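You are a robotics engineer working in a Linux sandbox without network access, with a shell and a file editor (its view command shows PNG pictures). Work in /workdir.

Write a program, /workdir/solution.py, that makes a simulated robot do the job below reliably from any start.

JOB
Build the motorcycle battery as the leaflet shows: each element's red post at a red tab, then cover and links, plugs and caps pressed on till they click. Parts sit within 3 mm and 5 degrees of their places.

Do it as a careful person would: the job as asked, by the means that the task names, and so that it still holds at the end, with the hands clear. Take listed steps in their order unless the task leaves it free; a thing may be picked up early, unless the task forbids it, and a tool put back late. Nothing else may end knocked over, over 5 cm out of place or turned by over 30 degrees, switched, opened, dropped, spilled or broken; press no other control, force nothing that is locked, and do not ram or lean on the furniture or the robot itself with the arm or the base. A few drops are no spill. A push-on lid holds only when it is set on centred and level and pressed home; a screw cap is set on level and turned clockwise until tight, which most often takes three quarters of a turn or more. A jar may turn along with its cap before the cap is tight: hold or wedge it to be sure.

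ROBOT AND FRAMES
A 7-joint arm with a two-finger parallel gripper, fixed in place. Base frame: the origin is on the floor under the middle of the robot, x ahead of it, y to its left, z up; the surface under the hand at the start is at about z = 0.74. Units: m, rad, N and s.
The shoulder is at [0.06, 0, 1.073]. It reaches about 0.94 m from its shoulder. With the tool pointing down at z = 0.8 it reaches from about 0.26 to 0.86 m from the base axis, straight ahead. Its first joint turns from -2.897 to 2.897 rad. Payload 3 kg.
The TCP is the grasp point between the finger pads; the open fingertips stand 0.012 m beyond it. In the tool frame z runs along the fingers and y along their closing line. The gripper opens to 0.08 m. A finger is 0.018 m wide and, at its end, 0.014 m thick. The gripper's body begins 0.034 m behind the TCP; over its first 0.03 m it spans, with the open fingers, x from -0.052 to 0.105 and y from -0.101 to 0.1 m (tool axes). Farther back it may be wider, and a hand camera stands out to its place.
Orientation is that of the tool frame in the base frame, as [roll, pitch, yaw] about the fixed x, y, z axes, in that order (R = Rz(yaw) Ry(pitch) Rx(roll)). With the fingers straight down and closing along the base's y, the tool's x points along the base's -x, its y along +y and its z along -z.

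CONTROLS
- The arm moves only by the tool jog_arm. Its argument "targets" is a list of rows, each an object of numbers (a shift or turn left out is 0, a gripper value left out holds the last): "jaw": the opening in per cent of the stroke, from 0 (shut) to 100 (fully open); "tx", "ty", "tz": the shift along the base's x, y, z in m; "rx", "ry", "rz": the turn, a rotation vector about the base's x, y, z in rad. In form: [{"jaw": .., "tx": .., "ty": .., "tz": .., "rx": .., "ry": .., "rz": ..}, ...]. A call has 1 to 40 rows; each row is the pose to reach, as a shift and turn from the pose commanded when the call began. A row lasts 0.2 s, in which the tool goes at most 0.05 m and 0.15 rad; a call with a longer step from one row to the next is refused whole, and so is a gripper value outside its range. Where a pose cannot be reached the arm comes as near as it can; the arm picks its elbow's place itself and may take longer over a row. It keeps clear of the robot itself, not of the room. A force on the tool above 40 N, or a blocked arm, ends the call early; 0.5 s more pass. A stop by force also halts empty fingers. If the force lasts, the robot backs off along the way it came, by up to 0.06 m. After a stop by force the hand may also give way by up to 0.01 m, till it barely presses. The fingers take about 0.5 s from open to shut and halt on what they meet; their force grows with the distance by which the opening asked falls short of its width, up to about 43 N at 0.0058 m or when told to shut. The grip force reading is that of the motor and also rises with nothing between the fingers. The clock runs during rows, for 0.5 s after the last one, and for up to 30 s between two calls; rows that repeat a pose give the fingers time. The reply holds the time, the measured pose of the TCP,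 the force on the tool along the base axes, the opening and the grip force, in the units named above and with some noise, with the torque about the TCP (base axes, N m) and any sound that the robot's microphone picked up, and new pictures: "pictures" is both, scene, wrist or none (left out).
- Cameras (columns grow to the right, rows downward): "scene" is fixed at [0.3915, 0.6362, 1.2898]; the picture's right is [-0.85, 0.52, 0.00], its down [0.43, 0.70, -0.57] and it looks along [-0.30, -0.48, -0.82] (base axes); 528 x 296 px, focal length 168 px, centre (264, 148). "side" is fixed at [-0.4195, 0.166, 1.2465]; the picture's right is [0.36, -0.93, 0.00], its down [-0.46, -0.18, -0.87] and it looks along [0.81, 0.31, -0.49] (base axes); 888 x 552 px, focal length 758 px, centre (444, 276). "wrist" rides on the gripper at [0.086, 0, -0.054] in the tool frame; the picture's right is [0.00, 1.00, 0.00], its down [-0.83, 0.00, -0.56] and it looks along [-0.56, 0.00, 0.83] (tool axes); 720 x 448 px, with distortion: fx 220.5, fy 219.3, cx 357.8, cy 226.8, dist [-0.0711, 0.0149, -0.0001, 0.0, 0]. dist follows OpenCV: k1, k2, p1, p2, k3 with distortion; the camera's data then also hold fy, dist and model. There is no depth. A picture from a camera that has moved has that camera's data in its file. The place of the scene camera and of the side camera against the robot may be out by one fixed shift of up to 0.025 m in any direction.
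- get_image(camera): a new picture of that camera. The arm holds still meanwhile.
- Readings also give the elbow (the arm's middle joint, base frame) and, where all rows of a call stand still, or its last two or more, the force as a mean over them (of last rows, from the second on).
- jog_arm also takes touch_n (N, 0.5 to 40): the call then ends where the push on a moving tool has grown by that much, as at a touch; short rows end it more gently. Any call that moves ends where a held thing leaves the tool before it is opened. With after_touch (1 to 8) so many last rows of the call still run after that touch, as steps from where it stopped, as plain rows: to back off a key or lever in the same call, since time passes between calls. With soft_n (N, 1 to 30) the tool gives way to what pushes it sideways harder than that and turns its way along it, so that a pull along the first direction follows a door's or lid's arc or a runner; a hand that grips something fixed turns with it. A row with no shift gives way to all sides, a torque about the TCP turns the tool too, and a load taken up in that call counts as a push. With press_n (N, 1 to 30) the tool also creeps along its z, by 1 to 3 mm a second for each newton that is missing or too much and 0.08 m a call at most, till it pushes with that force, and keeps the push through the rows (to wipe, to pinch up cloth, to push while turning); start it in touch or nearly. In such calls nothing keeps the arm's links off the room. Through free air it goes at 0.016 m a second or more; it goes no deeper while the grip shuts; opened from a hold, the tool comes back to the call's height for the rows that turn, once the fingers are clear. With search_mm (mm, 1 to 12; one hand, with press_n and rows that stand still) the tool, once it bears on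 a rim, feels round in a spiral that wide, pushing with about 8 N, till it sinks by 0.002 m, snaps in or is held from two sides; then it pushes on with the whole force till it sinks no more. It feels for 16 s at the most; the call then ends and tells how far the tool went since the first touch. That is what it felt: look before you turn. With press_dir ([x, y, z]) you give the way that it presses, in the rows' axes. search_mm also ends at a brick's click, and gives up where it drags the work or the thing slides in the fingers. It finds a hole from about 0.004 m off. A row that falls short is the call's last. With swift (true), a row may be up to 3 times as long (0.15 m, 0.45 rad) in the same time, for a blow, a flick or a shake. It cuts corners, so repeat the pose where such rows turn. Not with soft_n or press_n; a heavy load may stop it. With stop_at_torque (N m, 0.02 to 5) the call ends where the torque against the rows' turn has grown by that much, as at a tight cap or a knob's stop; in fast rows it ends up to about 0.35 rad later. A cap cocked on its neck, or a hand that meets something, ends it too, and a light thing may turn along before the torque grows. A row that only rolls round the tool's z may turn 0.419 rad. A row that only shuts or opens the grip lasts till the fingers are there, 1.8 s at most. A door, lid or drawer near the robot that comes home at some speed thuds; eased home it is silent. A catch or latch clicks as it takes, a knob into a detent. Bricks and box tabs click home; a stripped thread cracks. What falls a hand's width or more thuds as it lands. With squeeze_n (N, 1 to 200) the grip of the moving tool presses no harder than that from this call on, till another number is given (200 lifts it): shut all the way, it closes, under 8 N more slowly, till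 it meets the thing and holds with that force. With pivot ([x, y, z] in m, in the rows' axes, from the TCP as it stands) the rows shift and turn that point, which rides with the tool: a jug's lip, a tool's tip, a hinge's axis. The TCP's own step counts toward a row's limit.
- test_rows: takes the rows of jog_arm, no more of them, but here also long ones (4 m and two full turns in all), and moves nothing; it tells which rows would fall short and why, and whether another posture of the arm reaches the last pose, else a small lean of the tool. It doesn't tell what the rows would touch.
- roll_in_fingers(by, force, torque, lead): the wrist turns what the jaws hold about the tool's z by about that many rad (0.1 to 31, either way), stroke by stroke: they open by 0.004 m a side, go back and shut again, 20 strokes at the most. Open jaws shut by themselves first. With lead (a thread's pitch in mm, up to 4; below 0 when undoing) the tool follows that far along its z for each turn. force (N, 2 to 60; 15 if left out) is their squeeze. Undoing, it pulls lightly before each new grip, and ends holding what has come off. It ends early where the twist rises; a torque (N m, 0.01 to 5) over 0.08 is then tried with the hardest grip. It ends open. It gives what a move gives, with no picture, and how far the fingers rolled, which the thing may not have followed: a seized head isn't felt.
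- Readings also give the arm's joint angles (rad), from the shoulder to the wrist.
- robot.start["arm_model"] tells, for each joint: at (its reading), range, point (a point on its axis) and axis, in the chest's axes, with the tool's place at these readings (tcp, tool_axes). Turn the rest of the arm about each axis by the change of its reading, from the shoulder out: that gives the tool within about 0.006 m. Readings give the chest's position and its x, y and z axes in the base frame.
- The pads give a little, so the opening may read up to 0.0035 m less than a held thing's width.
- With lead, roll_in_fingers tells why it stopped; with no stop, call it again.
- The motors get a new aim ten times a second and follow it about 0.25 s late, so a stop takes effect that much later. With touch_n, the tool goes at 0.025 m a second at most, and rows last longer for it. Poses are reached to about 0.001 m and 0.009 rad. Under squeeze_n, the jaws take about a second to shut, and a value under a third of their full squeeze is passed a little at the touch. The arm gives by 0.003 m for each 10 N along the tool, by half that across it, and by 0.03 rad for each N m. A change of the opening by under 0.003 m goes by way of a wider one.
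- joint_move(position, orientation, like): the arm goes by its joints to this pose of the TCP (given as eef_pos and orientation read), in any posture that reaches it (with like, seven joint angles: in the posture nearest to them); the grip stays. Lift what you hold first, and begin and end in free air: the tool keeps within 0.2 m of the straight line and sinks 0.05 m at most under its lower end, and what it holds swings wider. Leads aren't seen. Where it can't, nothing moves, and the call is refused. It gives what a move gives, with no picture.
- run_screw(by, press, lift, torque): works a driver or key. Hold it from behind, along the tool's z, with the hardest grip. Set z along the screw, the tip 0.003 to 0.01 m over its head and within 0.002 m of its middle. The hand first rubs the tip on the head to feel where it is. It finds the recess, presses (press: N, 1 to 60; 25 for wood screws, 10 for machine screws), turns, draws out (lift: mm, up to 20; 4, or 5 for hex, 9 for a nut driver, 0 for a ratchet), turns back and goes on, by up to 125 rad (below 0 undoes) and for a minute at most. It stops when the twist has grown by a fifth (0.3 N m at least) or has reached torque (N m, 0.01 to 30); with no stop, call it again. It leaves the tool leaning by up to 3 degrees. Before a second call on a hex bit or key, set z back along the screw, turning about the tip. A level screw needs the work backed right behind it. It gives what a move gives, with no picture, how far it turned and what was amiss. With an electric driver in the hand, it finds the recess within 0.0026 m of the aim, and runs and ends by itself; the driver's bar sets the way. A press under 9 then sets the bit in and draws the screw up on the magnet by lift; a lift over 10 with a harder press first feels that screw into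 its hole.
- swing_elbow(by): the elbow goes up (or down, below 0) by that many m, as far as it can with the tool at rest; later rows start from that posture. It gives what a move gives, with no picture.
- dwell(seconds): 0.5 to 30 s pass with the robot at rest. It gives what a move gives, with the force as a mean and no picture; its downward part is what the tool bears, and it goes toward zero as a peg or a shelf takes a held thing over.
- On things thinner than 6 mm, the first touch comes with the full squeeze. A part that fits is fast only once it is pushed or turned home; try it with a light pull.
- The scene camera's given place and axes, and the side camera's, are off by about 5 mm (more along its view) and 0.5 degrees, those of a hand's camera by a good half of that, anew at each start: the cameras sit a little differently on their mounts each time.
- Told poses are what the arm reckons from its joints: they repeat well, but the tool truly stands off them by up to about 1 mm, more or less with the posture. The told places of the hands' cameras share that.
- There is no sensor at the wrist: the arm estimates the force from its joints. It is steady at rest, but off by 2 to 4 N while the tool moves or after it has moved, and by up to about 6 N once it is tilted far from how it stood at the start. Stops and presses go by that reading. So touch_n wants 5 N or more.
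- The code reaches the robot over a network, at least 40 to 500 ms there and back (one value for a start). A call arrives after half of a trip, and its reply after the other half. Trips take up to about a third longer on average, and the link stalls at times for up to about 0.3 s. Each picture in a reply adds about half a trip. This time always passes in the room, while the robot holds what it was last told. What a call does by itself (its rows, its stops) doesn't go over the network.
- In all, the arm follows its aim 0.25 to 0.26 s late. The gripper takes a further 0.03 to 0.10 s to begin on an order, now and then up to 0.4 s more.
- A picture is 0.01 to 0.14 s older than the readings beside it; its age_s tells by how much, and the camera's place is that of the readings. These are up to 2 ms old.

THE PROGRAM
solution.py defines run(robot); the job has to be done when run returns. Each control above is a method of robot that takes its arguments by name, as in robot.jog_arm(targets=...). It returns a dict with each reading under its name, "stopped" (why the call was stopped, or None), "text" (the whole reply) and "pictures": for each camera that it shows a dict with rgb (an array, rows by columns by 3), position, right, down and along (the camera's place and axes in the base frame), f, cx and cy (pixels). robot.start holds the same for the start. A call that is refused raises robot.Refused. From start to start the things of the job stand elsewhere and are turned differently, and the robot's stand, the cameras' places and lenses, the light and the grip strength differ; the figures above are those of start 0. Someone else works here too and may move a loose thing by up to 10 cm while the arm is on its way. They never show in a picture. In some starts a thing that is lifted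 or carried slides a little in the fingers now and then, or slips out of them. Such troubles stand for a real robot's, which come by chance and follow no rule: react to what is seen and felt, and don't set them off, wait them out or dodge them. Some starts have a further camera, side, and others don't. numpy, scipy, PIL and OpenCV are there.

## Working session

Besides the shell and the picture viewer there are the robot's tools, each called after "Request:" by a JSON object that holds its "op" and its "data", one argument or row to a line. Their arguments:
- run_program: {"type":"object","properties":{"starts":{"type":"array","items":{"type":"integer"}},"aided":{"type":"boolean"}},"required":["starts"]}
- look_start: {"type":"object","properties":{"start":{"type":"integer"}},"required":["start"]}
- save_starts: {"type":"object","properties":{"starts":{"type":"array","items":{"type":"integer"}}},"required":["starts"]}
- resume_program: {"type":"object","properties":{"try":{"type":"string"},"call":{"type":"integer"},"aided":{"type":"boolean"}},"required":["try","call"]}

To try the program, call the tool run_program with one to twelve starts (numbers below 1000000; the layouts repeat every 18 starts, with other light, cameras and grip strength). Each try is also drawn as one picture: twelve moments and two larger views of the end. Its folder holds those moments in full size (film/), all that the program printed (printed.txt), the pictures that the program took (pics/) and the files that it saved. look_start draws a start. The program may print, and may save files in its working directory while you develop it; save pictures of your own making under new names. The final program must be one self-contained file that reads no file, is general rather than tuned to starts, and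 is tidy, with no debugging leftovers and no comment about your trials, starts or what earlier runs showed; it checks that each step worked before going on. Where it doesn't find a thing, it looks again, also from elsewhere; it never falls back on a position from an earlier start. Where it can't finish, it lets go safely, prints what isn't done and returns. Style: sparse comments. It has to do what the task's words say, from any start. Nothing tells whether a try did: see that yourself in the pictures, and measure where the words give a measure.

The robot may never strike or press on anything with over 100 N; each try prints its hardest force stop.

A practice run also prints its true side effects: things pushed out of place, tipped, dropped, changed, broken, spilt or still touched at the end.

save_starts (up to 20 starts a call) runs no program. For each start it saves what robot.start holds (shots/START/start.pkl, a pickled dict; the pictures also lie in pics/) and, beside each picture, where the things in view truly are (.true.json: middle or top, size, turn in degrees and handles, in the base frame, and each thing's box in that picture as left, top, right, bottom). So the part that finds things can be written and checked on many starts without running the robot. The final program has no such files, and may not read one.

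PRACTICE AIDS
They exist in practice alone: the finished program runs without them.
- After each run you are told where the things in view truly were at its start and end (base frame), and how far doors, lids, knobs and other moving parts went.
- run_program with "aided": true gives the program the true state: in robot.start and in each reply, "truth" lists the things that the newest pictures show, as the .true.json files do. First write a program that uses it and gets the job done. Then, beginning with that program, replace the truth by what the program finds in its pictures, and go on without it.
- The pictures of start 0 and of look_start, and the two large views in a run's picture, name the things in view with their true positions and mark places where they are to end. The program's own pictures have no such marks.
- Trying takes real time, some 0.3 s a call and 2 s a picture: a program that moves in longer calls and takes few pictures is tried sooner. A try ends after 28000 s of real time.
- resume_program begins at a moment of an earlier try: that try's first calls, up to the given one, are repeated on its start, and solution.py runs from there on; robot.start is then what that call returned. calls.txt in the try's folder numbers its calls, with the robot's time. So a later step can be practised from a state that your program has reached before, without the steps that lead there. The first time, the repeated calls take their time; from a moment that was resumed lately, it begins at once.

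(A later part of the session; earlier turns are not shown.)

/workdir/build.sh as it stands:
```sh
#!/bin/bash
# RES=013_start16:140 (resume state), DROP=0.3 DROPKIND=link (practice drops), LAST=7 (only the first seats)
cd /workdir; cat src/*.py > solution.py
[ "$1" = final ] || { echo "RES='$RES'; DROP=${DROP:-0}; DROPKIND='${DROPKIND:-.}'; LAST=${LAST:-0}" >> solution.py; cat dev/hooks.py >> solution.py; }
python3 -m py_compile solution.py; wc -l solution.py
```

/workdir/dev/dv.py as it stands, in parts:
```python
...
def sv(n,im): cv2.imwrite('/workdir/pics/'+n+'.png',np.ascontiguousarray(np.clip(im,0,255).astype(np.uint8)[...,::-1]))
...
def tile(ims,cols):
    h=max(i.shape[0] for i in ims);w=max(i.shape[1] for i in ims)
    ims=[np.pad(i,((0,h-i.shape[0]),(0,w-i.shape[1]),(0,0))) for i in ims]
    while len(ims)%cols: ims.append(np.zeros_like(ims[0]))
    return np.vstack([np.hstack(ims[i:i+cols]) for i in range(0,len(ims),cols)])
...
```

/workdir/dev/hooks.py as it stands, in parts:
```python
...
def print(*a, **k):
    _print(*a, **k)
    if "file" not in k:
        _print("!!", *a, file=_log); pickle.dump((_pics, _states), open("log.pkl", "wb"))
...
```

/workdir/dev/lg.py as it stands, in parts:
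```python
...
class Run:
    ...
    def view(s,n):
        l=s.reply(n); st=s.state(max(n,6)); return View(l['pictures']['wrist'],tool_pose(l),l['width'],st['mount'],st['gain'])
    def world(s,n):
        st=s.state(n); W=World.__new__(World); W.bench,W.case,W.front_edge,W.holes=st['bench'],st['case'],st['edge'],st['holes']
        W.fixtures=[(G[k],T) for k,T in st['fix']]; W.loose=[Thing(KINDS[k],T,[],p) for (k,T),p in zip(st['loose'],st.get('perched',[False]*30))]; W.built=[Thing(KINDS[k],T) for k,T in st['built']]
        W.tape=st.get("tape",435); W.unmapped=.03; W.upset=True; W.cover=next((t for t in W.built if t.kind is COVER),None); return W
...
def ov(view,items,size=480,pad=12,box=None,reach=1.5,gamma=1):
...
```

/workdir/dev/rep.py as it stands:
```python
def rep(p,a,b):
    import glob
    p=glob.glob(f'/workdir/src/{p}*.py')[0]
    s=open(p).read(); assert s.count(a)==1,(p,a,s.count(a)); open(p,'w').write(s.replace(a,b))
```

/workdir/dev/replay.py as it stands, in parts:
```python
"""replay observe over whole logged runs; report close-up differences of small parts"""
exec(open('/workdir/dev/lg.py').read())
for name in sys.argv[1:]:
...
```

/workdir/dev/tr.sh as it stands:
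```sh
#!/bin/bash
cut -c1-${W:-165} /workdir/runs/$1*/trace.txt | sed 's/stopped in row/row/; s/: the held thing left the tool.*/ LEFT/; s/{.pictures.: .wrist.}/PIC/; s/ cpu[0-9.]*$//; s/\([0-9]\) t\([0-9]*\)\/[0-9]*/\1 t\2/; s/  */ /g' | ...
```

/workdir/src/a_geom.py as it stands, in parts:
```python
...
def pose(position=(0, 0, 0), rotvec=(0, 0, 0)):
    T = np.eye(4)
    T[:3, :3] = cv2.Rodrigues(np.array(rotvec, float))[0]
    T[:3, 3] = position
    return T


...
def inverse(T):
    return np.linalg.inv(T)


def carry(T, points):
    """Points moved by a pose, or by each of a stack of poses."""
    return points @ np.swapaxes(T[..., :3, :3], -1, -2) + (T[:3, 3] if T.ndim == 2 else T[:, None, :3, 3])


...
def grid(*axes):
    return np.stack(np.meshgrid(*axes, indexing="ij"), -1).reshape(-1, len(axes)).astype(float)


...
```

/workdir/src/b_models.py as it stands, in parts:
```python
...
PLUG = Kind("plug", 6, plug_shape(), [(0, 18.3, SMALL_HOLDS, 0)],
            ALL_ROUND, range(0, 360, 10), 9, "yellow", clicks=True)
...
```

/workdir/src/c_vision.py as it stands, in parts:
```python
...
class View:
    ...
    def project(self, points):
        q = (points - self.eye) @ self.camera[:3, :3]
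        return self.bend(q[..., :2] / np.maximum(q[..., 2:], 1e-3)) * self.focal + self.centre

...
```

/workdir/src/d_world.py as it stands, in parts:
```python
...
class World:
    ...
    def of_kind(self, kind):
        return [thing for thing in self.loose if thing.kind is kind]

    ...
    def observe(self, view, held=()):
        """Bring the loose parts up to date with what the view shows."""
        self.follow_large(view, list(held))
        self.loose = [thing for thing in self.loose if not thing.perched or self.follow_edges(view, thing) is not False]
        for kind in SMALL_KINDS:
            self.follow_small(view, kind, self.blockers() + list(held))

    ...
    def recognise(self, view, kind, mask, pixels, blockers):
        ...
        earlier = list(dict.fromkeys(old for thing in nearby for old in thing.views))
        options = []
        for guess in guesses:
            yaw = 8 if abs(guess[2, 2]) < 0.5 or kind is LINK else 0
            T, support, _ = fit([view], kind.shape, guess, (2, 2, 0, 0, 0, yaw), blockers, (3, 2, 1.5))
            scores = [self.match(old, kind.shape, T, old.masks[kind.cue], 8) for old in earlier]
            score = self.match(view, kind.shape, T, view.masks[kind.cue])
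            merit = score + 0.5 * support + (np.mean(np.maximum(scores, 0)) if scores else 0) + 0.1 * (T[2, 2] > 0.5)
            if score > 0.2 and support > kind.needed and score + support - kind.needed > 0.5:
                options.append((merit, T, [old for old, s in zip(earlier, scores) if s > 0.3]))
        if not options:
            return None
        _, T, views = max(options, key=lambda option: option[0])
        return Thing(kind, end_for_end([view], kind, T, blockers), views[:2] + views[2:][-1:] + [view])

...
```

```bash
cd /workdir && cat > /tmp/s8.py <<'E'
exec(open('/workdir/dev/lg.py').read())
ims=[]
for name,n in (('025_start42',374),('025_start42',384),('025_start49',354),('025_start50',559),('025_start50',562)):
    R=Run(name); n=max(k for k in R.pics if k<=n); v=R.view(n); W=R.world(n)
    t=min(W.of_kind(PLUG),key=lambda t:np.linalg.norm(t.middle-v.eye)); p=v.project(t.middle).astype(int)
    im=ov(v,[(*t.body,[])],240,box=(max(0,p[0]-45),max(0,p[1]-45),p[0]+45,p[1]+45)); cv2.putText(im,'%s %d'%(name,n),(2,12),0,.45,(0,0,0),1); ims.append(im)
sv('t',tile(ims,5))
E
python3 /tmp/s8.py; W=150 dev/tr.sh 025_start49 | awk '$1>345 && $1<400 && /PIC/ || /plan plug.*stopover/' | cut -c1-130 | head -20;  W=150 dev/tr.sh 025_start42 | grep -A45 '!! plug 4' | grep "plan\|EXAM\|grip\|SEAT" | cut -c1-140
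```

```text
351 t624 4 PIC [ 17.6 -0.2 226.8] h-220 t-6 w80.0 F [-1. -0.1 3.2] 
 plan plug [ 136. -173. 9.1] up0 cost18.2 pick [ 135.4 -181.4 16.6] h85 t45 place [374.3 -91.2 22. ] h-220 t-45 stopover
354 t634 22 PIC [ 135.1 -181.4 96. ] h85 t45 w80.0 F [-1. 0.5 2. ] 
 plan plug [ 135.4 -177.8 9.1] up0 cost24.8 pick [ 135.5 -174.3 16.6] h88 t0 place [ 358.3 -153. 16.6] h-240 t0 stopover
362 t651 8 PIC [ 359. -153.2 77. ] h-240 t0 w17.9 F [-1.2 -0.5 0.6] 
369 t663 9 PIC [ 359.1 -158.6 150.1] h-270 t-15 w80.0 F [-1.4 1.8 0.1] 
 plan plug [ 356.9 -152. 9.1] up0 cost19.2 pick [ 361.1 -159.4 16.6] h-61 t-45 place [ 300. -163.5 22. ] h-270 t45 stopover
372 t676 35 PIC [ 361.8 -159.5 96.9] h-61 t-45 w80.0 F [0.6 1.2 2.3] 
 plan plug [ 356.7 -152.1 9.1] up0 cost18.8 pick [ 361. -159.4 16.6] h-60 t-45 place [ 300. -163.5 22. ] h-270 t45 stopover
379 t693 28 PIC [ 299.7 -163.6 82.1] h90 t45 w17.9 F [0.7 2.4 0.9] 
386 t706 12 PIC [ 300.8 -134.5 154.1] h90 t-25 w80.0 F [-0.2 1.8 -0.8] 
389 t710 10 PIC [ 301.2 -154.1 103.1] h85 t-5 w80.0 F [0.1 1.5 0.4] 
396 t721 13 PIC [ 51.4 -0.2 170.8] h40 t-5 w18.2 F [-2.3 2.2 -0.6] 
 EXAMINE plug [ 53.1 -146.6 13.5] sup0.98 n231 ev0.00 [([51.2, -144.7, 27.5], 1)]
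 plan plug [ 51.2 -144.7 27.5] up1 cost1.8 pick [ 51.2 -144.8 38.5] h64 t6 place [ 16.6 -0.5 140.7] h-220 t5 seat
 plan plug [ 51.4 -144.7 27.5] up1 cost1.6 pick [ 51.2 -145. 38.5] h64 t-3 place [ 16.6 -0.5 140.7] h-220 t-5 seat
 grip [-0.5 0.3 -0. -0.1 -0.3 -0. ] sup0.92
 SEATED plug 4 sup1.00 [-0.3 -0. 0. 0. 0. 0. ]
 plan plug [ 103.1 -196.7 13.5] up-1 cost34.7 pick [ 105.7 -203.8 17. ] h-250 t55 place [ 338.3 -153. 16.6] h-240 t-35 stopover
 plan plug [ 102.5 -195.7 13.5] up-1 cost34.6 pick [ 103.9 -203.1 17. ] h-260 t55 place [ 338.3 -153. 16.6] h-240 t-35 stopover
 grip [-0.8 0.3 0.1 0. 0.2 -0. ] sup0.86
 plan plug [ 340.2 -156.7 9.1] up0 cost19.3 pick [ 344.6 -164. 16.6] h-59 t-45 place [ -60. -163.5 22. ] h90 t45 stopover
 plan plug [ 340.1 -156.7 9.1] up0 cost18.8 pick [ 344.4 -164. 16.6] h-60 t-45 place [ -60. -163.5 22. ] h90 t45 stopover
```

View /workdir/pics/t.png

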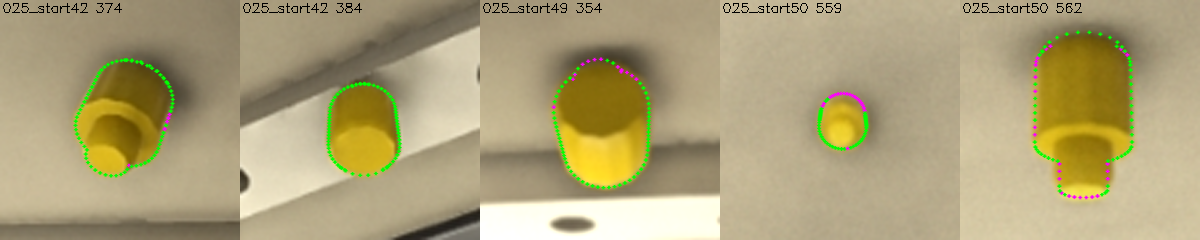

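```bash
cd /workdir && cat > /tmp/s7.py <<'E'
exec(open('/workdir/dev/lg.py').read())
s=open('/workdir/src/d_world.py').read().replace("            if score > 0.2 and support > kind.needed","            if kind is PLUG and DBG: print('   ',(inverse(self.bench)@pose(carry(T,kind.shape.middle)))[:3,3].round(4)*1000,T[:3,2].round(2),'score%.2f sup%.2f'%(score,support),np.round(scores,2),'merit%.2f'%merit)\n            if score > 0.2 and support > kind.needed")
exec(s); DBG=True
R=Run('025_start50')
for pair in ((559,562),(521,524),(432,435)):
  W=R.world(pair[0]); W.loose=[]
  for n in pair: print(n); W.observe(R.view(n))
E
python3 /tmp/s7.py
```

```text
559
    [ 360.2 -165.8   13.5] [0. 0. 1.] score0.74 sup0.69 [] merit1.18
    [ 360.2 -163.5   13.5] [ 0. -0. -1.] score0.84 sup0.73 [] merit1.20
    [ 365.7 -160.8    9.1] [-0.96 -0.29  0.  ] score0.32 sup0.35 [] merit0.49
    [ 355.3 -161.8    9.1] [1.   0.03 0.  ] score0.40 sup0.32 [] merit0.56
562
    [ 359.8 -168.5   13.5] [0. 0. 1.] score0.63 sup0.23 [0.77] merit1.61
    [ 360.4 -163.8   13.5] [ 0. -0. -1.] score0.76 sup0.38 [0.86] merit1.81
    [ 360.2 -163.1    9.1] [-0.07  1.    0.  ] score0.84 sup0.35 [0.4] merit1.42
    [ 360.5 -157.5    9.1] [-0.06 -1.    0.  ] score0.85 sup0.46 [0.45] merit1.53
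    [ 360.3 -163.8   13.5] [0. 0. 1.] score0.70 sup0.36 [0.77] merit1.76
    [ 360.1 -160.8   13.5] [ 0. -0. -1.] score0.95 sup0.71 [0.84] merit2.15
    [ 358.2 -140.4    9.1] [-0.01  1.    0.  ] score0.70 sup0.28 [-0.63] merit0.84
    [ 359.4 -137.     9.1] [-0.09 -1.    0.  ] score0.74 sup0.24 [-0.51] merit0.86
521
    [ 359.3 -162.8   13.5] [0. 0. 1.] score0.81 sup0.74 [] merit1.28
    [ 359.4 -160.4   13.5] [ 0. -0. -1.] score0.86 sup0.77 [] merit1.25
    [ 360.2 -160.7    9.1] [-0.28  0.96  0.  ] score0.41 sup0.35 [] merit0.59
    [ 359.3 -157.9    9.1] [ 0.02 -1.    0.  ] score0.41 sup0.49 [] merit0.65
524
    [ 359.8 -163.1   13.5] [0. 0. 1.] score0.81 sup0.77 [0.8] merit2.10
    [ 359.4 -159.7   13.5] [ 0. -0. -1.] score0.88 sup0.84 [0.89] merit2.19
    [ 359.1 -154.8    9.1] [ 0.06 -1.    0.  ] score0.62 sup0.42 [0.46] merit1.28
    [ 359.5 -162.7    9.1] [-0.06  1.    0.  ] score0.54 sup0.47 [0.43] merit1.20
432
    [ 360.3 -165.3   13.5] [0. 0. 1.] score0.78 sup0.71 [] merit1.24
    [ 360.3 -162.9   13.5] [ 0. -0. -1.] score0.81 sup0.70 [] merit1.16
    [ 355.  -162.4    9.1] [1.   0.03 0.  ] score0.38 sup0.42 [] merit0.58
    [ 364.4 -162.3    9.1] [-1.    0.06  0.  ] score0.45 sup0.29 [] merit0.59
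435
    [ 360.9 -165.8   13.5] [0. 0. 1.] score0.80 sup0.72 [0.77] merit2.03
    [ 360.5 -162.5   13.5] [ 0. -0. -1.] score0.88 sup0.85 [0.86] merit2.16
    [ 360.7 -166.4    9.1] [-0.03  1.    0.  ] score0.48 sup0.45 [0.38] merit1.09
    [ 360.2 -157.1    9.1] [ 0.01 -1.    0.  ] score0.62 sup0.40 [0.43] merit1.24
```

```bash
cd /workdir && python3 - <<'E'
import sys; sys.path.insert(0,'dev')
from rep import rep
rep('d_','''own, pixel, 6)[1] for rests''','''own, pixel, 12)[1] for rests''')
rep('d_','''reverse, own, pixel, 8)[1])''','''reverse, own, pixel, 12)[1])''')
E
export OMP_NUM_THREADS=1; (python3 dev/replay.py 025_start36 025_start37 025_start38 025_start39 016_start4 016_start9 016_start17 > /tmp/o0 2>&1 & python3 dev/replay.py 025_start41 025_start42 025_start49 025_start50 016_start6 016_start15 > /tmp/o1 2>&1; wait); cat /tmp/o0 /tmp/o1 | grep -v "dot-1.0 z9/9"; ./build.sh
```

```text
025_start36 compared 11
025_start37 compared 7
025_start38 compared 19
025_start39 compared 13
016_start4 compared 19
016_start9 compared 20
016_start17 compared 13
025_start41 compared 11
025_start42 374 plug up-1.0/1.0 dot-1.0 z14/14 d71 range 0.15
025_start42 384 plug up1.0/1.0 dot1.0 z18/28 d12 range 0.17
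025_start42 compared 28
025_start49 compared 10
025_start50 compared 26
016_start6 compared 19
016_start15 compared 8
2240 solution.py
```

Request:
{"op": "run_program", "data": {
  "starts": [40,43,44,45,46,47,48,51,52,53]
}}

```text
start 40: the program ran to its end; ended at 984 s after 491 calls; force stops 0; side effects: none; picture: runs/026_start40/film.png
truly, at the start (base frame, m): cell element middle [0.375, 0.46, 0.801], turned -45.0 degrees; cell element middle [0.424, 0.41, 0.801], turned -45.0 degrees; cell element middle [0.474, 0.361, 0.801], turned -45.0 degrees; cell element middle [0.467, 0.552, 0.801], turned -45.0 degrees; cell element middle [0.516, 0.502, 0.801], turned -45.0 degrees; cell element middle [0.566, 0.453, 0.801], turned -45.0 degrees; motorcycle battery cover middle [0.919, 0.135, 0.753], turned -45.0 degrees; cell link middle [0.749, 0.111, 0.751], turned -12.0 degrees; cell link middle [0.802, 0.09, 0.751], turned 45.0 degrees; cell link middle [0.826, 0.033, 0.751], turned 45.0 degrees; cell link middle [0.868, -0.054, 0.751], turned 32.0 degrees; cell link middle [0.916, -0.086, 0.751], turned -66.0 degrees; push-in vent plug middle [0.6, 0.193, 0.753], turned 17.0 degrees; push-in vent plug middle [0.558, 0.113, 0.753], turned 172.0 degrees; push-in vent plug middle [0.645, 0.104, 0.758], turned -45.0 degrees; push-in vent plug middle [0.677, 0.073, 0.758], turned -45.0 degrees
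truly, at the end (base frame, m): cell element middle [0.657, 0.285, 0.808], turned -45.0 degrees; cell element middle [0.634, 0.306, 0.808], turned 135.0 degrees; cell element middle [0.68, 0.261, 0.808], turned 135.0 degrees; cell element middle [0.611, 0.332, 0.808], turned -45.0 degrees; cell element middle [0.703, 0.238, 0.808], turned -45.0 degrees; cell element middle [0.727, 0.213, 0.808], turned 135.0 degrees; motorcycle battery cover middle [0.669, 0.272, 0.852], turned -45.0 degrees; cell link middle [0.734, 0.244, 0.865], turned -45.0 degrees; cell link middle [0.642, 0.337, 0.865], turned 135.0 degrees; cell link middle [0.628, 0.278, 0.865], turned 136.0 degrees; cell link middle [0.688, 0.291, 0.865], turned 134.0 degrees; cell link middle [0.674, 0.231, 0.865], turned 135.0 degrees; push-in vent plug middle [0.704, 0.237, 0.87], turned 142.0 degrees; push-in vent plug middle [0.635, 0.308, 0.87], turned -141.0 degrees; push-in vent plug middle [0.681, 0.261, 0.87], turned 25.0 degrees; push-in vent plug middle [0.658, 0.284, 0.87], turned -146.0 degrees
link 1-2: the fingers didn't close on the link as they should
link 1-2: stopped in row 9: the held thing left the tool; the commanded pose is now the measured one
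link 1-2: stopped in row 7: the held thing left the tool; the commanded pose is now the measured one
link 5-6: stopped in row 7: the held thing left the tool; the commanded pose is now the measured one
the battery is built
calls 491 real 1846 s cpu 138 mem 515

start 43: the program ran to its end; ended at 648 s after 370 calls; force stops 0; side effects: none; picture: runs/026_start43/film.png
truly, at the start (base frame, m): cell element middle [0.304, 0.389, 0.801], turned -45.0 degrees; cell element middle [0.354, 0.339, 0.801], turned -45.0 degrees; cell element middle [0.403, 0.29, 0.801], turned -45.0 degrees; cell element middle [0.396, 0.481, 0.801], turned -45.0 degrees; cell element middle [0.445, 0.431, 0.801], turned -45.0 degrees; cell element middle [0.495, 0.382, 0.801], turned -45.0 degrees; motorcycle battery cover middle [0.905, 0.067, 0.753], turned -31.0 degrees; cell link middle [0.685, 0.039, 0.751], turned 119.0 degrees; cell link middle [0.69, -0.03, 0.751], turned 125.0 degrees; cell link middle [0.717, -0.097, 0.751], turned 3.0 degrees; cell link middle [0.801, -0.014, 0.751], turned 14.0 degrees; cell link middle [0.811, -0.129, 0.751], turned -31.0 degrees; push-in vent plug middle [0.506, 0.064, 0.753], turned 105.0 degrees; push-in vent plug middle [0.541, -0.014, 0.753], turned 131.0 degrees; push-in vent plug middle [0.575, 0.034, 0.758], turned -45.0 degrees; push-in vent plug middle [0.606, 0.002, 0.758], turned -45.0 degrees
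truly, at the end (base frame, m): cell element middle [0.54, 0.26, 0.808], turned -45.0 degrees; cell element middle [0.586, 0.214, 0.808], turned -45.0 degrees; cell element middle [0.609, 0.19, 0.808], turned 135.0 degrees; cell element middle [0.633, 0.167, 0.808], turned -45.0 degrees; cell element middle [0.563, 0.237, 0.808], turned 135.0 degrees; cell element middle [0.656, 0.144, 0.808], turned 135.0 degrees; motorcycle battery cover middle [0.598, 0.201, 0.852], turned -45.0 degrees; cell link middle [0.615, 0.22, 0.865], turned 135.0 degrees; cell link middle [0.603, 0.159, 0.865], turned -45.0 degrees; cell link middle [0.569, 0.266, 0.865], turned 135.0 degrees; cell link middle [0.663, 0.173, 0.865], turned 135.0 degrees; cell link middle [0.556, 0.207, 0.865], turned -45.0 degrees; push-in vent plug middle [0.633, 0.166, 0.87], turned 51.0 degrees; push-in vent plug middle [0.656, 0.143, 0.87], turned 136.0 degrees; push-in vent plug middle [0.61, 0.189, 0.87], turned 25.0 degrees; push-in vent plug middle [0.586, 0.212, 0.87], turned -145.0 degrees
the battery is built
calls 370 real 1248 s cpu 74 mem 457

start 44: the program ran to its end; ended at 917 s after 480 calls; force stops 0; side effects: none; picture: runs/026_start44/film.png
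truly, at the start (base frame, m): cell element middle [0.304, 0.389, 0.801], turned -45.0 degrees; cell element middle [0.354, 0.339, 0.801], turned -45.0 degrees; cell element middle [0.403, 0.29, 0.801], turned -45.0 degrees; cell element middle [0.396, 0.481, 0.801], turned -45.0 degrees; cell element middle [0.445, 0.431, 0.801], turned -45.0 degrees; cell element middle [0.495, 0.382, 0.801], turned -45.0 degrees; motorcycle battery cover middle [0.909, 0.125, 0.753], turned -78.0 degrees; cell link middle [0.702, 0.082, 0.751], turned -83.0 degrees; cell link middle [0.776, 0.06, 0.751], turned -27.0 degrees; cell link middle [0.741, -0.009, 0.751], turned 32.0 degrees; cell link middle [0.771, -0.156, 0.751], turned -112.0 degrees; cell link middle [0.872, -0.057, 0.751], turned 148.0 degrees; push-in vent plug middle [0.542, 0.13, 0.753], turned 32.0 degrees; push-in vent plug middle [0.474, 0.051, 0.753], turned -60.0 degrees; push-in vent plug middle [0.677, 0.034, 0.753], turned -141.0 degrees; push-in vent plug middle [0.525, -0.001, 0.753], turned 24.0 degrees
truly, at the end (base frame, m): cell element middle [0.586, 0.214, 0.808], turned -45.0 degrees; cell element middle [0.539, 0.26, 0.808], turned -45.0 degrees; cell element middle [0.609, 0.19, 0.808], turned 135.0 degrees; cell element middle [0.632, 0.167, 0.808], turned -45.0 degrees; cell element middle [0.562, 0.237, 0.808], turned 135.0 degrees; cell element middle [0.657, 0.144, 0.808], turned 135.0 degrees; motorcycle battery cover middle [0.598, 0.202, 0.852], turned -45.0 degrees; cell link middle [0.603, 0.16, 0.865], turned -45.0 degrees; cell link middle [0.616, 0.22, 0.865], turned -45.0 degrees; cell link middle [0.556, 0.206, 0.865], turned -45.0 degrees; cell link middle [0.57,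 0.267, 0.865], turned -45.0 degrees; cell link middle [0.663, 0.174, 0.865], turned -45.0 degrees; push-in vent plug middle [0.634, 0.167, 0.87], turned 138.0 degrees; push-in vent plug middle [0.54, 0.26, 0.87], turned -76.0 degrees; push-in vent plug middle [0.61, 0.19, 0.87], turned -126.0 degrees; push-in vent plug middle [0.563, 0.237, 0.87], turned 85.0 degrees
element 5: stopped in row 6: the held thing left the tool; the commanded pose is now the measured one
element 2: stopped in row 6: the held thing left the tool; the commanded pose is now the measured one
link 5-6: stopped in row 10: the held thing left the tool; the commanded pose is now the measured one
plug 6: the fingers didn't close on the plug as they should
the battery is built
calls 480 real 1667 s cpu 124 mem 574

start 45: the program ran to its end; ended at 807 s after 392 calls; force stops 1, the hardest at 40 N; side effects: none; picture: runs/026_start45/film.png
truly, at the start (base frame, m): cell element middle [-0.01, 0.44, 0.801], turned 0.0 degrees; cell element middle [0.06, 0.44, 0.801], turned 0.0 degrees; cell element middle [0.13, 0.44, 0.801], turned 0.0 degrees; cell element middle [-0.01, 0.57, 0.801], turned 0.0 degrees; cell element middle [0.06, 0.57, 0.801], turned 0.0 degrees; cell element middle [0.13, 0.57, 0.801], turned 0.0 degrees; motorcycle battery cover middle [0.644, 0.635, 0.753], turned 3.0 degrees; cell link middle [0.501, 0.485, 0.751], turned 133.0 degrees; cell link middle [0.567, 0.466, 0.751], turned 102.0 degrees; cell link middle [0.493, 0.589, 0.751], turned 74.0 degrees; cell link middle [0.661, 0.5, 0.751], turned 35.0 degrees; cell link middle [0.683, 0.452, 0.751], turned 7.0 degrees; push-in vent plug middle [0.342, 0.407, 0.753], turned -164.0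 degrees; push-in vent plug middle [0.305, 0.316, 0.753], turned -16.0 degrees; push-in vent plug middle [0.378, 0.317, 0.753], turned 112.0 degrees; push-in vent plug middle [0.478, 0.38, 0.758], turned 0.0 degrees
truly, at the end (base frame, m): cell element middle [0.248, 0.516, 0.808], turned 0.0 degrees; cell element middle [0.281, 0.516, 0.808], turned 180.0 degrees; cell element middle [0.414, 0.516, 0.808], turned -180.0 degrees; cell element middle [0.315, 0.516, 0.808], turned 0.0 degrees; cell element middle [0.379, 0.516, 0.808], turned 0.0 degrees; cell element middle [0.346, 0.516, 0.808], turned 180.0 degrees; motorcycle battery cover middle [0.331, 0.515, 0.852], turned 0.0 degrees; cell link middle [0.298, 0.49, 0.865], turned 180.0 degrees; cell link middle [0.264, 0.542, 0.865], turned 180.0 degrees; cell link middle [0.396, 0.542, 0.865], turned 180.0 degrees; cell link middle [0.363, 0.49, 0.865], turned 180.0 degrees; cell link middle [0.33, 0.542, 0.865], turned 0.0 degrees; push-in vent plug middle [0.38, 0.515, 0.87], turned 145.0 degrees; push-in vent plug middle [0.248, 0.516, 0.87], turned -27.0 degrees; push-in vent plug middle [0.281, 0.516, 0.87], turned 141.0 degrees; push-in vent plug middle [0.413, 0.515, 0.87], turned 21.0 degrees
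the battery is built
calls 392 real 1540 s cpu 83 mem 461

start 46: the program ran to its end; ended at 971 s after 444 calls; force stops 0; side effects: none; picture: runs/026_start46/film.png
truly, at the start (base frame, m): cell element middle [-0.01, 0.49, 0.801], turned 0.0 degrees; cell element middle [0.06, 0.49, 0.801], turned 0.0 degrees; cell element middle [0.13, 0.49, 0.801], turned 0.0 degrees; cell element middle [-0.01, 0.62, 0.801], turned 0.0 degrees; cell element middle [0.06, 0.62, 0.801], turned 0.0 degrees; cell element middle [0.13, 0.62, 0.801], turned 0.0 degrees; motorcycle battery cover middle [0.605, 0.645, 0.753], turned 0.0 degrees; cell link middle [0.52, 0.529, 0.751], turned 36.0 degrees; cell link middle [0.587, 0.517, 0.751], turned 28.0 degrees; cell link middle [0.613, 0.565, 0.751], turned -170.0 degrees; cell link middle [0.612, 0.391, 0.751], turned 15.0 degrees; cell link middle [0.751, 0.498, 0.751], turned 123.0 degrees; push-in vent plug middle [0.308, 0.476, 0.753], turned -28.0 degrees; push-in vent plug middle [0.289, 0.429, 0.753], turned -157.0 degrees; push-in vent plug middle [0.43, 0.365, 0.753], turned -161.0 degrees; push-in vent plug middle [0.521, 0.461, 0.753], turned -59.0 degrees
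truly, at the end (base frame, m): cell element middle [0.248, 0.565, 0.808], turned 0.0 degrees; cell element middle [0.281, 0.565, 0.808], turned 179.0 degrees; cell element middle [0.346, 0.566, 0.808], turned -179.0 degrees; cell element middle [0.313, 0.565, 0.808], turned 1.0 degrees; cell element middle [0.379, 0.566, 0.808], turned 0.0 degrees; cell element middle [0.414, 0.565, 0.808], turned 180.0 degrees; motorcycle battery cover middle [0.331, 0.565, 0.852], turned 0.0 degrees; cell link middle [0.298, 0.539, 0.865], turned -179.0 degrees; cell link middle [0.265, 0.591, 0.865], turned -179.0 degrees; cell link middle [0.397, 0.592, 0.865], turned -180.0 degrees; cell link middle [0.331, 0.591, 0.865], turned 1.0 degrees; cell link middle [0.364, 0.539, 0.865], turned -179.0 degrees; push-in vent plug middle [0.348, 0.565, 0.87], turned 44.0 degrees; push-in vent plug middle [0.315, 0.565, 0.87], turned 134.0 degrees; push-in vent plug middle [0.249, 0.565, 0.87], turned 159.0 degrees; push-in vent plug middle [0.282, 0.565, 0.87], turned -27.0 degrees
element 5: stopped in row 6: the held thing left the tool; the commanded pose is now the measured one
plug 3: stopped in row 9: the held thing left the tool; the commanded pose is now the measured one
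the battery is built
calls 444 real 1635 s cpu 119 mem 461

start 47: the program ran to its end; ended at 759 s after 414 calls; force stops 0; side effects: none; picture: runs/026_start47/film.png
truly, at the start (base frame, m): cell element middle [0.04, 0.49, 0.801], turned 0.0 degrees; cell element middle [0.11, 0.49, 0.801], turned 0.0 degrees; cell element middle [0.18, 0.49, 0.801], turned 0.0 degrees; cell element middle [0.04, 0.62, 0.801], turned 0.0 degrees; cell element middle [0.11, 0.62, 0.801], turned 0.0 degrees; cell element middle [0.18, 0.62, 0.801], turned 0.0 degrees; motorcycle battery cover middle [0.655, 0.657, 0.753], turned 6.0 degrees; cell link middle [0.548, 0.547, 0.751], turned 99.0 degrees; cell link middle [0.603, 0.547, 0.751], turned 84.0 degrees; cell link middle [0.626, 0.473, 0.751], turned 107.0 degrees; cell link middle [0.718, 0.415, 0.751], turned -112.0 degrees; cell link middle [0.794, 0.419, 0.751], turned 55.0 degrees; push-in vent plug middle [0.335, 0.437, 0.753], turned 173.0 degrees; push-in vent plug middle [0.416, 0.458, 0.753], turned -170.0 degrees; push-in vent plug middle [0.458, 0.367, 0.753], turned 102.0 degrees; push-in vent plug middle [0.536, 0.382, 0.753], turned 34.0 degrees
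truly, at the end (base frame, m): cell element middle [0.297, 0.566, 0.808], turned 0.0 degrees; cell element middle [0.332, 0.566, 0.808], turned 180.0 degrees; cell element middle [0.396, 0.565, 0.808], turned -180.0 degrees; cell element middle [0.363, 0.565, 0.808], turned 0.0 degrees; cell element middle [0.429, 0.566, 0.808], turned 0.0 degrees; cell element middle [0.462, 0.565, 0.808], turned 180.0 degrees; motorcycle battery cover middle [0.381, 0.566, 0.852], turned 0.0 degrees; cell link middle [0.414, 0.54, 0.865], turned 180.0 degrees; cell link middle [0.381, 0.592, 0.865], turned 180.0 degrees; cell link middle [0.315, 0.592, 0.865], turned 180.0 degrees; cell link middle [0.447, 0.592, 0.865], turned 0.0 degrees; cell link middle [0.348, 0.54, 0.865], turned 179.0 degrees; push-in vent plug middle [0.398, 0.566, 0.87], turned -147.0 degrees; push-in vent plug middle [0.431, 0.566, 0.87], turned -51.0 degrees; push-in vent plug middle [0.299, 0.566, 0.87], turned 91.0 degrees; push-in vent plug middle [0.464, 0.566, 0.87], turned 34.0 degrees
the battery is built
calls 414 real 1464 s cpu 89 mem 460

start 48: the program ran to its end; ended at 908 s after 424 calls; force stops 0; side effects: none; picture: runs/026_start48/film.png
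truly, at the start (base frame, m): cell element middle [-0.01, 0.54, 0.801], turned 0.0 degrees; cell element middle [0.06, 0.54, 0.801], turned 0.0 degrees; cell element middle [0.13, 0.54, 0.801], turned 0.0 degrees; cell element middle [-0.01, 0.67, 0.801], turned 0.0 degrees; cell element middle [0.06, 0.67, 0.801], turned 0.0 degrees; cell element middle [0.13, 0.67, 0.801], turned 0.0 degrees; motorcycle battery cover middle [0.583, 0.695, 0.753], turned 1.0 degrees; cell link middle [0.483, 0.548, 0.751], turned 71.0 degrees; cell link middle [0.555, 0.55, 0.751], turned 77.0 degrees; cell link middle [0.636, 0.5, 0.751], turned 96.0 degrees; cell link middle [0.636, 0.562, 0.751], turned 161.0 degrees; cell link middle [0.701, 0.483, 0.751], turned 38.0 degrees; push-in vent plug middle [0.287, 0.504, 0.753], turned 24.0 degrees; push-in vent plug middle [0.338, 0.431, 0.753], turned -78.0 degrees; push-in vent plug middle [0.421, 0.506, 0.753], turned -168.0 degrees; push-in vent plug middle [0.438, 0.451, 0.753], turned -60.0 degrees
truly, at the end (base frame, m): cell element middle [0.248, 0.615, 0.808], turned -1.0 degrees; cell element middle [0.282, 0.615, 0.808], turned 180.0 degrees; cell element middle [0.346, 0.615, 0.808], turned 180.0 degrees; cell element middle [0.313, 0.615, 0.808], turned 0.0 degrees; cell element middle [0.379, 0.615, 0.808], turned 0.0 degrees; cell element middle [0.412, 0.615, 0.808], turned 180.0 degrees; motorcycle battery cover middle [0.331, 0.614, 0.852], turned 0.0 degrees; cell link middle [0.363, 0.588, 0.865], turned 0.0 degrees; cell link middle [0.266, 0.64, 0.865], turned -180.0 degrees; cell link middle [0.331, 0.64, 0.865], turned 180.0 degrees; cell link middle [0.298, 0.588, 0.865], turned 180.0 degrees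; cell link middle [0.397, 0.64, 0.865], turned 180.0 degrees; push-in vent plug middle [0.347, 0.614, 0.87], turned 55.0 degrees; push-in vent plug middle [0.248, 0.614, 0.87], turned -88.0 degrees; push-in vent plug middle [0.38, 0.614, 0.87], turned 142.0 degrees; push-in vent plug middle [0.314, 0.614, 0.87], turned -120.0 degrees
element 2: stopped in row 6: the held thing left the tool; the commanded pose is now the measured one
the battery is built
calls 424 real 1539 s cpu 100 mem 490

start 51: the program ran to its end; ended at 811 s after 388 calls; force stops 0; side effects: none; picture: runs/026_start51/film.png
truly, at the start (base frame, m): cell element middle [0.339, 0.424, 0.801], turned -45.0 degrees; cell element middle [0.389, 0.375, 0.801], turned -45.0 degrees; cell element middle [0.438, 0.325, 0.801], turned -45.0 degrees; cell element middle [0.431, 0.516, 0.801], turned -45.0 degrees; cell element middle [0.481, 0.467, 0.801], turned -45.0 degrees; cell element middle [0.53, 0.417, 0.801], turned -45.0 degrees; motorcycle battery cover middle [0.879, 0.096, 0.753], turned -43.0 degrees; cell link middle [0.719, 0.072, 0.751], turned 30.0 degrees; cell link middle [0.766, 0.029, 0.751], turned -137.0 degrees; cell link middle [0.836, -0.015, 0.751], turned -107.0 degrees; cell link middle [0.787, -0.091, 0.751], turned -2.0 degrees; cell link middle [0.819, -0.178, 0.751], turned -14.0 degrees; push-in vent plug middle [0.418, 0.173, 0.753], turned -149.0 degrees; push-in vent plug middle [0.513, 0.085, 0.753], turned 44.0 degrees; push-in vent plug middle [0.61, 0.069, 0.758], turned -45.0 degrees; push-in vent plug middle [0.656, -0.058, 0.753], turned 4.0 degrees
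truly, at the end (base frame, m): cell element middle [0.574, 0.296, 0.808], turned -45.0 degrees; cell element middle [0.668, 0.203, 0.808], turned -45.0 degrees; cell element middle [0.644, 0.226, 0.808], turned 135.0 degrees; cell element middle [0.621, 0.249, 0.808], turned -45.0 degrees; cell element middle [0.599, 0.272, 0.808], turned 135.0 degrees; cell element middle [0.692, 0.178, 0.808], turned 135.0 degrees; motorcycle battery cover middle [0.633, 0.237, 0.852], turned -45.0 degrees; cell link middle [0.591, 0.241, 0.865], turned -46.0 degrees; cell link middle [0.605, 0.302, 0.865], turned -45.0 degrees; cell link middle [0.638, 0.195, 0.865], turned 135.0 degrees; cell link middle [0.651, 0.256, 0.865], turned 135.0 degrees; cell link middle [0.698, 0.209, 0.865], turned 135.0 degrees; push-in vent plug middle [0.621, 0.248, 0.87], turned 117.0 degrees; push-in vent plug middle [0.645, 0.225, 0.87], turned 120.0 degrees; push-in vent plug middle [0.691, 0.178, 0.87], turned -44.0 degrees; push-in vent plug middle [0.598, 0.272, 0.87], turned 49.0 degrees
link 2-3: the fingers didn't close on the link as they should
the battery is built
calls 388 real 1530 s cpu 81 mem 481

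start 52: the program ran to its end; ended at 882 s after 435 calls; force stops 0; side effects: none; picture: runs/026_start52/film.png
truly, at the start (base frame, m): cell element middle [0.269, 0.636, 0.801], turned -45.0 degrees; cell element middle [0.318, 0.587, 0.801], turned -45.0 degrees; cell element middle [0.368, 0.537, 0.801], turned -45.0 degrees; cell element middle [0.361, 0.728, 0.801], turned -45.0 degrees; cell element middle [0.41, 0.679, 0.801], turned -45.0 degrees; cell element middle [0.46, 0.629, 0.801], turned -45.0 degrees; motorcycle battery cover middle [0.884, 0.288, 0.753], turned -22.0 degrees; cell link middle [0.638, 0.278, 0.751], turned -142.0 degrees; cell link middle [0.72, 0.352, 0.751], turned -38.0 degrees; cell link middle [0.708, 0.23, 0.751], turned 65.0 degrees; cell link middle [0.771, 0.168, 0.751], turned -81.0 degrees; cell link middle [0.816, 0.065, 0.751], turned 21.0 degrees; push-in vent plug middle [0.393, 0.363, 0.753], turned 48.0 degrees; push-in vent plug middle [0.535, 0.324, 0.753], turned -28.0 degrees; push-in vent plug middle [0.679, 0.334, 0.753], turned 12.0 degrees; push-in vent plug middle [0.554, 0.19, 0.753], turned 7.0 degrees
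truly, at the end (base frame, m): cell element middle [0.504, 0.508, 0.808], turned -45.0 degrees; cell element middle [0.597, 0.415, 0.808], turned -45.0 degrees; cell element middle [0.551, 0.461, 0.808], turned -45.0 degrees; cell element middle [0.621, 0.39, 0.808], turned 135.0 degrees; cell element middle [0.575, 0.438, 0.808], turned 135.0 degrees; cell element middle [0.528, 0.484, 0.808], turned 135.0 degrees; motorcycle battery cover middle [0.563, 0.448, 0.852], turned -45.0 degrees; cell link middle [0.521, 0.453, 0.865], turned 135.0 degrees; cell link middle [0.628, 0.42, 0.865], turned -44.0 degrees; cell link middle [0.581, 0.467, 0.865], turned 135.0 degrees; cell link middle [0.535, 0.513, 0.865], turned -45.0 degrees; cell link middle [0.568, 0.407, 0.865], turned 136.0 degrees; push-in vent plug middle [0.504, 0.506, 0.87], turned -6.0 degrees; push-in vent plug middle [0.598, 0.413, 0.87], turned 77.0 degrees; push-in vent plug middle [0.574, 0.436, 0.87], turned -22.0 degrees; push-in vent plug middle [0.621, 0.39, 0.87], turned 33.0 degrees
the battery is built
calls 435 real 1571 s cpu 107 mem 518

start 53: the program ran to its end; ended at 798 s after 423 calls; force stops 0; side effects: none; picture: runs/026_start53/film.png
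truly, at the start (base frame, m): cell element middle [-0.01, 0.49, 0.801], turned 0.0 degrees; cell element middle [0.06, 0.49, 0.801], turned 0.0 degrees; cell element middle [0.13, 0.49, 0.801], turned 0.0 degrees; cell element middle [-0.01, 0.62, 0.801], turned 0.0 degrees; cell element middle [0.06, 0.62, 0.801], turned 0.0 degrees; cell element middle [0.13, 0.62, 0.801], turned 0.0 degrees; motorcycle battery cover middle [0.615, 0.645, 0.753], turned 14.0 degrees; cell link middle [0.495, 0.527, 0.751], turned 88.0 degrees; cell link middle [0.539, 0.512, 0.751], turned 80.0 degrees; cell link middle [0.61, 0.465, 0.751], turned 92.0 degrees; cell link middle [0.682, 0.525, 0.751], turned -38.0 degrees; cell link middle [0.761, 0.415, 0.751], turned -147.0 degrees; push-in vent plug middle [0.262, 0.367, 0.753], turned 23.0 degrees; push-in vent plug middle [0.342, 0.469, 0.753], turned -143.0 degrees; push-in vent plug middle [0.452, 0.466, 0.753], turned 20.0 degrees; push-in vent plug middle [0.477, 0.43, 0.758], turned 0.0 degrees
truly, at the end (base frame, m): cell element middle [0.246, 0.565, 0.808], turned 0.0 degrees; cell element middle [0.313, 0.565, 0.808], turned 0.0 degrees; cell element middle [0.346, 0.565, 0.808], turned -180.0 degrees; cell element middle [0.378, 0.566, 0.808], turned 0.0 degrees; cell element middle [0.28, 0.567, 0.808], turned -180.0 degrees; cell element middle [0.413, 0.566, 0.808], turned -180.0 degrees; motorcycle battery cover middle [0.33, 0.565, 0.852], turned 0.0 degrees; cell link middle [0.297, 0.539, 0.865], turned -2.0 degrees; cell link middle [0.396, 0.591, 0.865], turned 180.0 degrees; cell link middle [0.264, 0.592, 0.865], turned 180.0 degrees; cell link middle [0.362, 0.539, 0.865], turned 0.0 degrees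; cell link middle [0.329, 0.591, 0.865], turned -1.0 degrees; push-in vent plug middle [0.247, 0.565, 0.87], turned 2.0 degrees; push-in vent plug middle [0.379, 0.565, 0.87], turned 166.0 degrees; push-in vent plug middle [0.346, 0.565, 0.87], turned 8.0 degrees; push-in vent plug middle [0.28, 0.565, 0.87], turned 50.0 degrees
element 1: stopped in row 6: the held thing left the tool; the commanded pose is now the measured one
element 3: stopped in row 6: the held thing left the tool; the commanded pose is now the measured one
cover: the fingers didn't close on the cover as they should
link 4-5: stopped in row 9: the held thing left the tool; the commanded pose is now the measured one
the battery is built
calls 423 real 1590 s cpu 97 mem 443
```

```bash
cd /workdir; cp -r src backup/src_026; grep -n "stopped" runs/026_start45/trace.txt | cut -c1-260; n=$(grep -n "stopped" runs/026_start45/trace.txt | head -1 | cut -d: -f1); sed -n "$((n-12)),$((n+5))p" runs/026_start45/trace.txt | cut -c1-150
```

```text
387:319 t668/1220 3  [ 79.6   9.  137.3] h-250 t-1 w23.8 F [-1.1  0.   2.5] stopped in row 2: the force on the tool passed its limit at 40 N (the readings are from after the stop); the commanded pose is now the measured one 
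310 t648/1119 3  [ 149.9 -124.9   26.3] h90 t0 w17.8 F [-1.1  0.8  0.6]  
311 t650/1122 6  [ 148.7 -124.5  171.8] h90 t0 w17.8 F [-1.7  0.3  0.2]  
312 t652/1128 6 {'pictures': 'wrist'} [ 80.2   6.9 171.2] h-250 t-0 w17.8 F [-2.4 -0.7  2. ]  
   grip [ 0.1  0.2 -0.8 -0.  -0.5 -0. ] sup0.82
   battery [-0.4  2.2 98.6  0.   0.   0.1]
   aim [ 79.7   9.4 137.1] h-250 t-1
313 t654/1132 6  [ 80.2   9.9 149.7] h-250 t-0 w17.8 F [-1.5  0.6  1. ]  
314 t656/1133 2  [ 79.2   9.4 150. ] h-250 t-1 w17.8 F [-1.1  0.6  0.8]  
315 t659/1144 15 {'touch_n': 8} [ 79.9   9.9 138.5] h-250 t-1 w17.8 F [-1.7  0.4  2.6] touch12 
316 t661/1156 19 {'touch_n': 8} [ 80.    9.7 138.5] h-250 t-1 w17.8 F [-1.6  0.   3.6] touch6 
317 t664/1178 19 {'touch_n': 14} [ 79.3   9.3 137.2] h-250 t-0 w17.8 F [-1.9 -0.7  2.7] touch10 
318 t667/1211 19 {'touch_n': 22} [ 79.5   9.7 137.4] h-249 t-0 w17.8 F [-1.1  0.7  3.2] touch13 snap
319 t668/1220 3  [ 79.6   9.  137.3] h-250 t-1 w23.8 F [-1.1  0.   2.5] stopped in row 2: the force on the tool passed its limit at 40 N (the readings
320 t670/1227 4  [ 80.1   9.  167.1] h-250 t-1 w23.8 F [-1.6  0.5  0.2]  
321 t671/1232 4 {'pictures': 'wrist'} [ 79.7   9.8 222.6] h-250 t-1 w79.9 F [-1.4 -1.2 -0.7]  
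   battery [ 1.1  2.5 98.5  0.   0.   0.1]
   SEATED plug 6 sup1.00 [-0.   0.1  0.   0.   0.   0. ]
   plan plug [  49.5 -195.4   13.5] up1 cost1.6 pick [  49.5 -195.4   24.5] h-249 t-5 place [-48.4   2.4 140.3] h-220 t-5 seat cpu0.8
```

```bash
cd /workdir && python3 - <<'E'
import sys; sys.path.insert(0,'dev')
from rep import rep
rep('b_','grid([-7.5, 7.5], [10, 17, 22])','grid([-7.5, 7.5], [10, 17, 23])')
E
for f in runs/025_*/trace.txt runs/026_*/trace.txt; do grep -B1 "left the tool; the commanded pose is now the measured one $" $f | grep -v "^--" | sed 's/ F \[.*//; s/t[0-9]*\/[0-9]* //' | paste - - | sed "s|^|$(echo $f | cut -d/ -f2) |" | cut -c1-140; done; python3 - <<'E'
import re,glob
for f in sorted(glob.glob('/workdir/runs/02[56]_*/trace.txt')):
    t=open(f).read()
    print(f.split('/')[-2],'examine',t.count('EXAMINE'),'none',t.count('plan none'),'notseated',t.count('NOT SEATED'),'untangle',t.count('UNTANGLE'),'short',t.count(' test '),'snap',t.count('snap'),'pop',t.count('pop'),'aims',t.count('   aim'),'thud',t.count('thud'), 'minsup',min(re.findall(r'SEATED .* sup([\d.]+)',t)))
E
```

```text
025_start36 132 3  [208.6  68.5  27.5] h-176 t-0 w21.8	133 6  [208.5  68.6 173.6] h-176 t-0 w0.0
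025_start36 160 3  [ 377.5 -130.1   24.4] h47 t5 w16.8	161 7  [ 376.8 -130.2  205.8] h47 t5 w0.0
025_start36 214 3  [262.5 -49.8  25.8] h88 t-5 w16.8	215 7  [262.4 -49.7 205.3] h88 t-5 w0.0
025_start37 43 3  [-339.8  -77.2  111.6] h-180 t0 w60.8	44 6  [-339.8  -77.7  242. ] h-180 t0 w0.0
025_start37 140 3  [191.8 116.   29.2] h-186 t5 w21.6	141 6  [191.8 116.2 174.6] h-186 t5 w0.0
025_start39 95 6  [-199.9   53.   242.1] h0 t-0 w33.7	96 22  [-200.5   53.   241.7] h0 t-0 w0.0
025_start39 183 3  [-271.6   52.6  112. ] h-181 t-0 w60.7	184 6  [-272.7   52.7  243. ] h-181 t0 w0.0
026_start40 198 3  [241.8  25.8  26.2] h90 t15 w16.3	199 7  [241.8  26.2 208.1] h90 t15 w0.0
026_start40 258 3  [ 320.9 -158.2   23.8] h-216 t-0 w16.3	259 7  [ 320.6 -157.8  204.6] h-216 t-0 w0.0
026_start44 62 3  [-340.7   51.5  112.3] h-180 t-0 w60.7	63 6  [-341.1   50.8  242.1] h-180 t0 w0.0
026_start44 96 3  [-270.3   52.5  111.9] h-180 t-0 w60.7	97 6  [-270.8   52.1  242.2] h-180 t-0 w0.0
026_start46 60 3  [-269.4   58.2  112.2] h-180 t-0 w60.8	61 6  [-269.4   58.4  241.7] h-180 t-0 w0.0
026_start48 77 3  [-271.5  -72.5  112.6] h-180 t-0 w60.7	78 6  [-271.6  -72.7  242.7] h-180 t-0 w0.0
026_start53 27 3  [-339.7  -76.8  112.1] h-180 t0 w60.7	28 6  [-340.2  -77.4  235.7] h-180 t0 w0.0
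026_start53 60 3  [-341.1   53.5  112.5] h-180 t-0 w60.7	61 6  [-341.2   53.3  242.7] h-180 t-0 w0.0
026_start53 259 4  [353.3 -37.8  75.6] h52 t15 w49.5	260 9 {'pictures': 'wrist'} [299.9 -96.   75.2] h-270 t15 w0.0
025_start36 examine 0 none 0 notseated 0 untangle 1 short 0 snap 8 pop 0 aims 22 thud 0 minsup 0.63
025_start37 examine 0 none 0 notseated 0 untangle 0 short 0 snap 8 pop 0 aims 20 thud 1 minsup 0.66
025_start38 examine 0 none 0 notseated 0 untangle 0 short 0 snap 8 pop 0 aims 20 thud 1 minsup 0.62
025_start39 examine 0 none 0 notseated 0 untangle 0 short 0 snap 8 pop 0 aims 20 thud 1 minsup 0.55
025_start41 examine 0 none 0 notseated 0 untangle 0 short 0 snap 8 pop 0 aims 20 thud 0 minsup 0.56
025_start42 examine 1 none 0 notseated 0 untangle 1 short 0 snap 8 pop 0 aims 20 thud 1 minsup 0.54
025_start49 examine 0 none 0 notseated 0 untangle 0 short 0 snap 8 pop 0 aims 20 thud 0 minsup 0.59
025_start50 examine 3 none 0 notseated 0 untangle 1 short 0 snap 8 pop 0 aims 20 thud 0 minsup 0.54
026_start40 examine 2 none 0 notseated 0 untangle 1 short 1 snap 8 pop 0 aims 21 thud 1 minsup 0.60
026_start43 examine 0 none 0 notseated 0 untangle 0 short 0 snap 8 pop 0 aims 21 thud 0 minsup 0.62
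026_start44 examine 0 none 0 notseated 1 untangle 0 short 0 snap 8 pop 0 aims 20 thud 1 minsup 0.01
026_start45 examine 0 none 0 notseated 0 untangle 1 short 0 snap 8 pop 0 aims 22 thud 0 minsup 0.55
026_start46 examine 1 none 0 notseated 0 untangle 0 short 0 snap 8 pop 0 aims 20 thud 1 minsup 0.58
026_start47 examine 0 none 0 notseated 0 untangle 0 short 0 snap 8 pop 0 aims 20 thud 0 minsup 0.64
026_start48 examine 0 none 0 notseated 0 untangle 0 short 0 snap 8 pop 0 aims 20 thud 0 minsup 0.61
026_start51 examine 0 none 0 notseated 0 untangle 0 short 0 snap 8 pop 0 aims 20 thud 0 minsup 0.58
026_start52 examine 1 none 0 notseated 0 untangle 0 short 0 snap 8 pop 0 aims 22 thud 0 minsup 0.60
026_start53 examine 0 none 0 notseated 0 untangle 1 short 0 snap 8 pop 0 aims 21 thud 0 minsup 0.61
```

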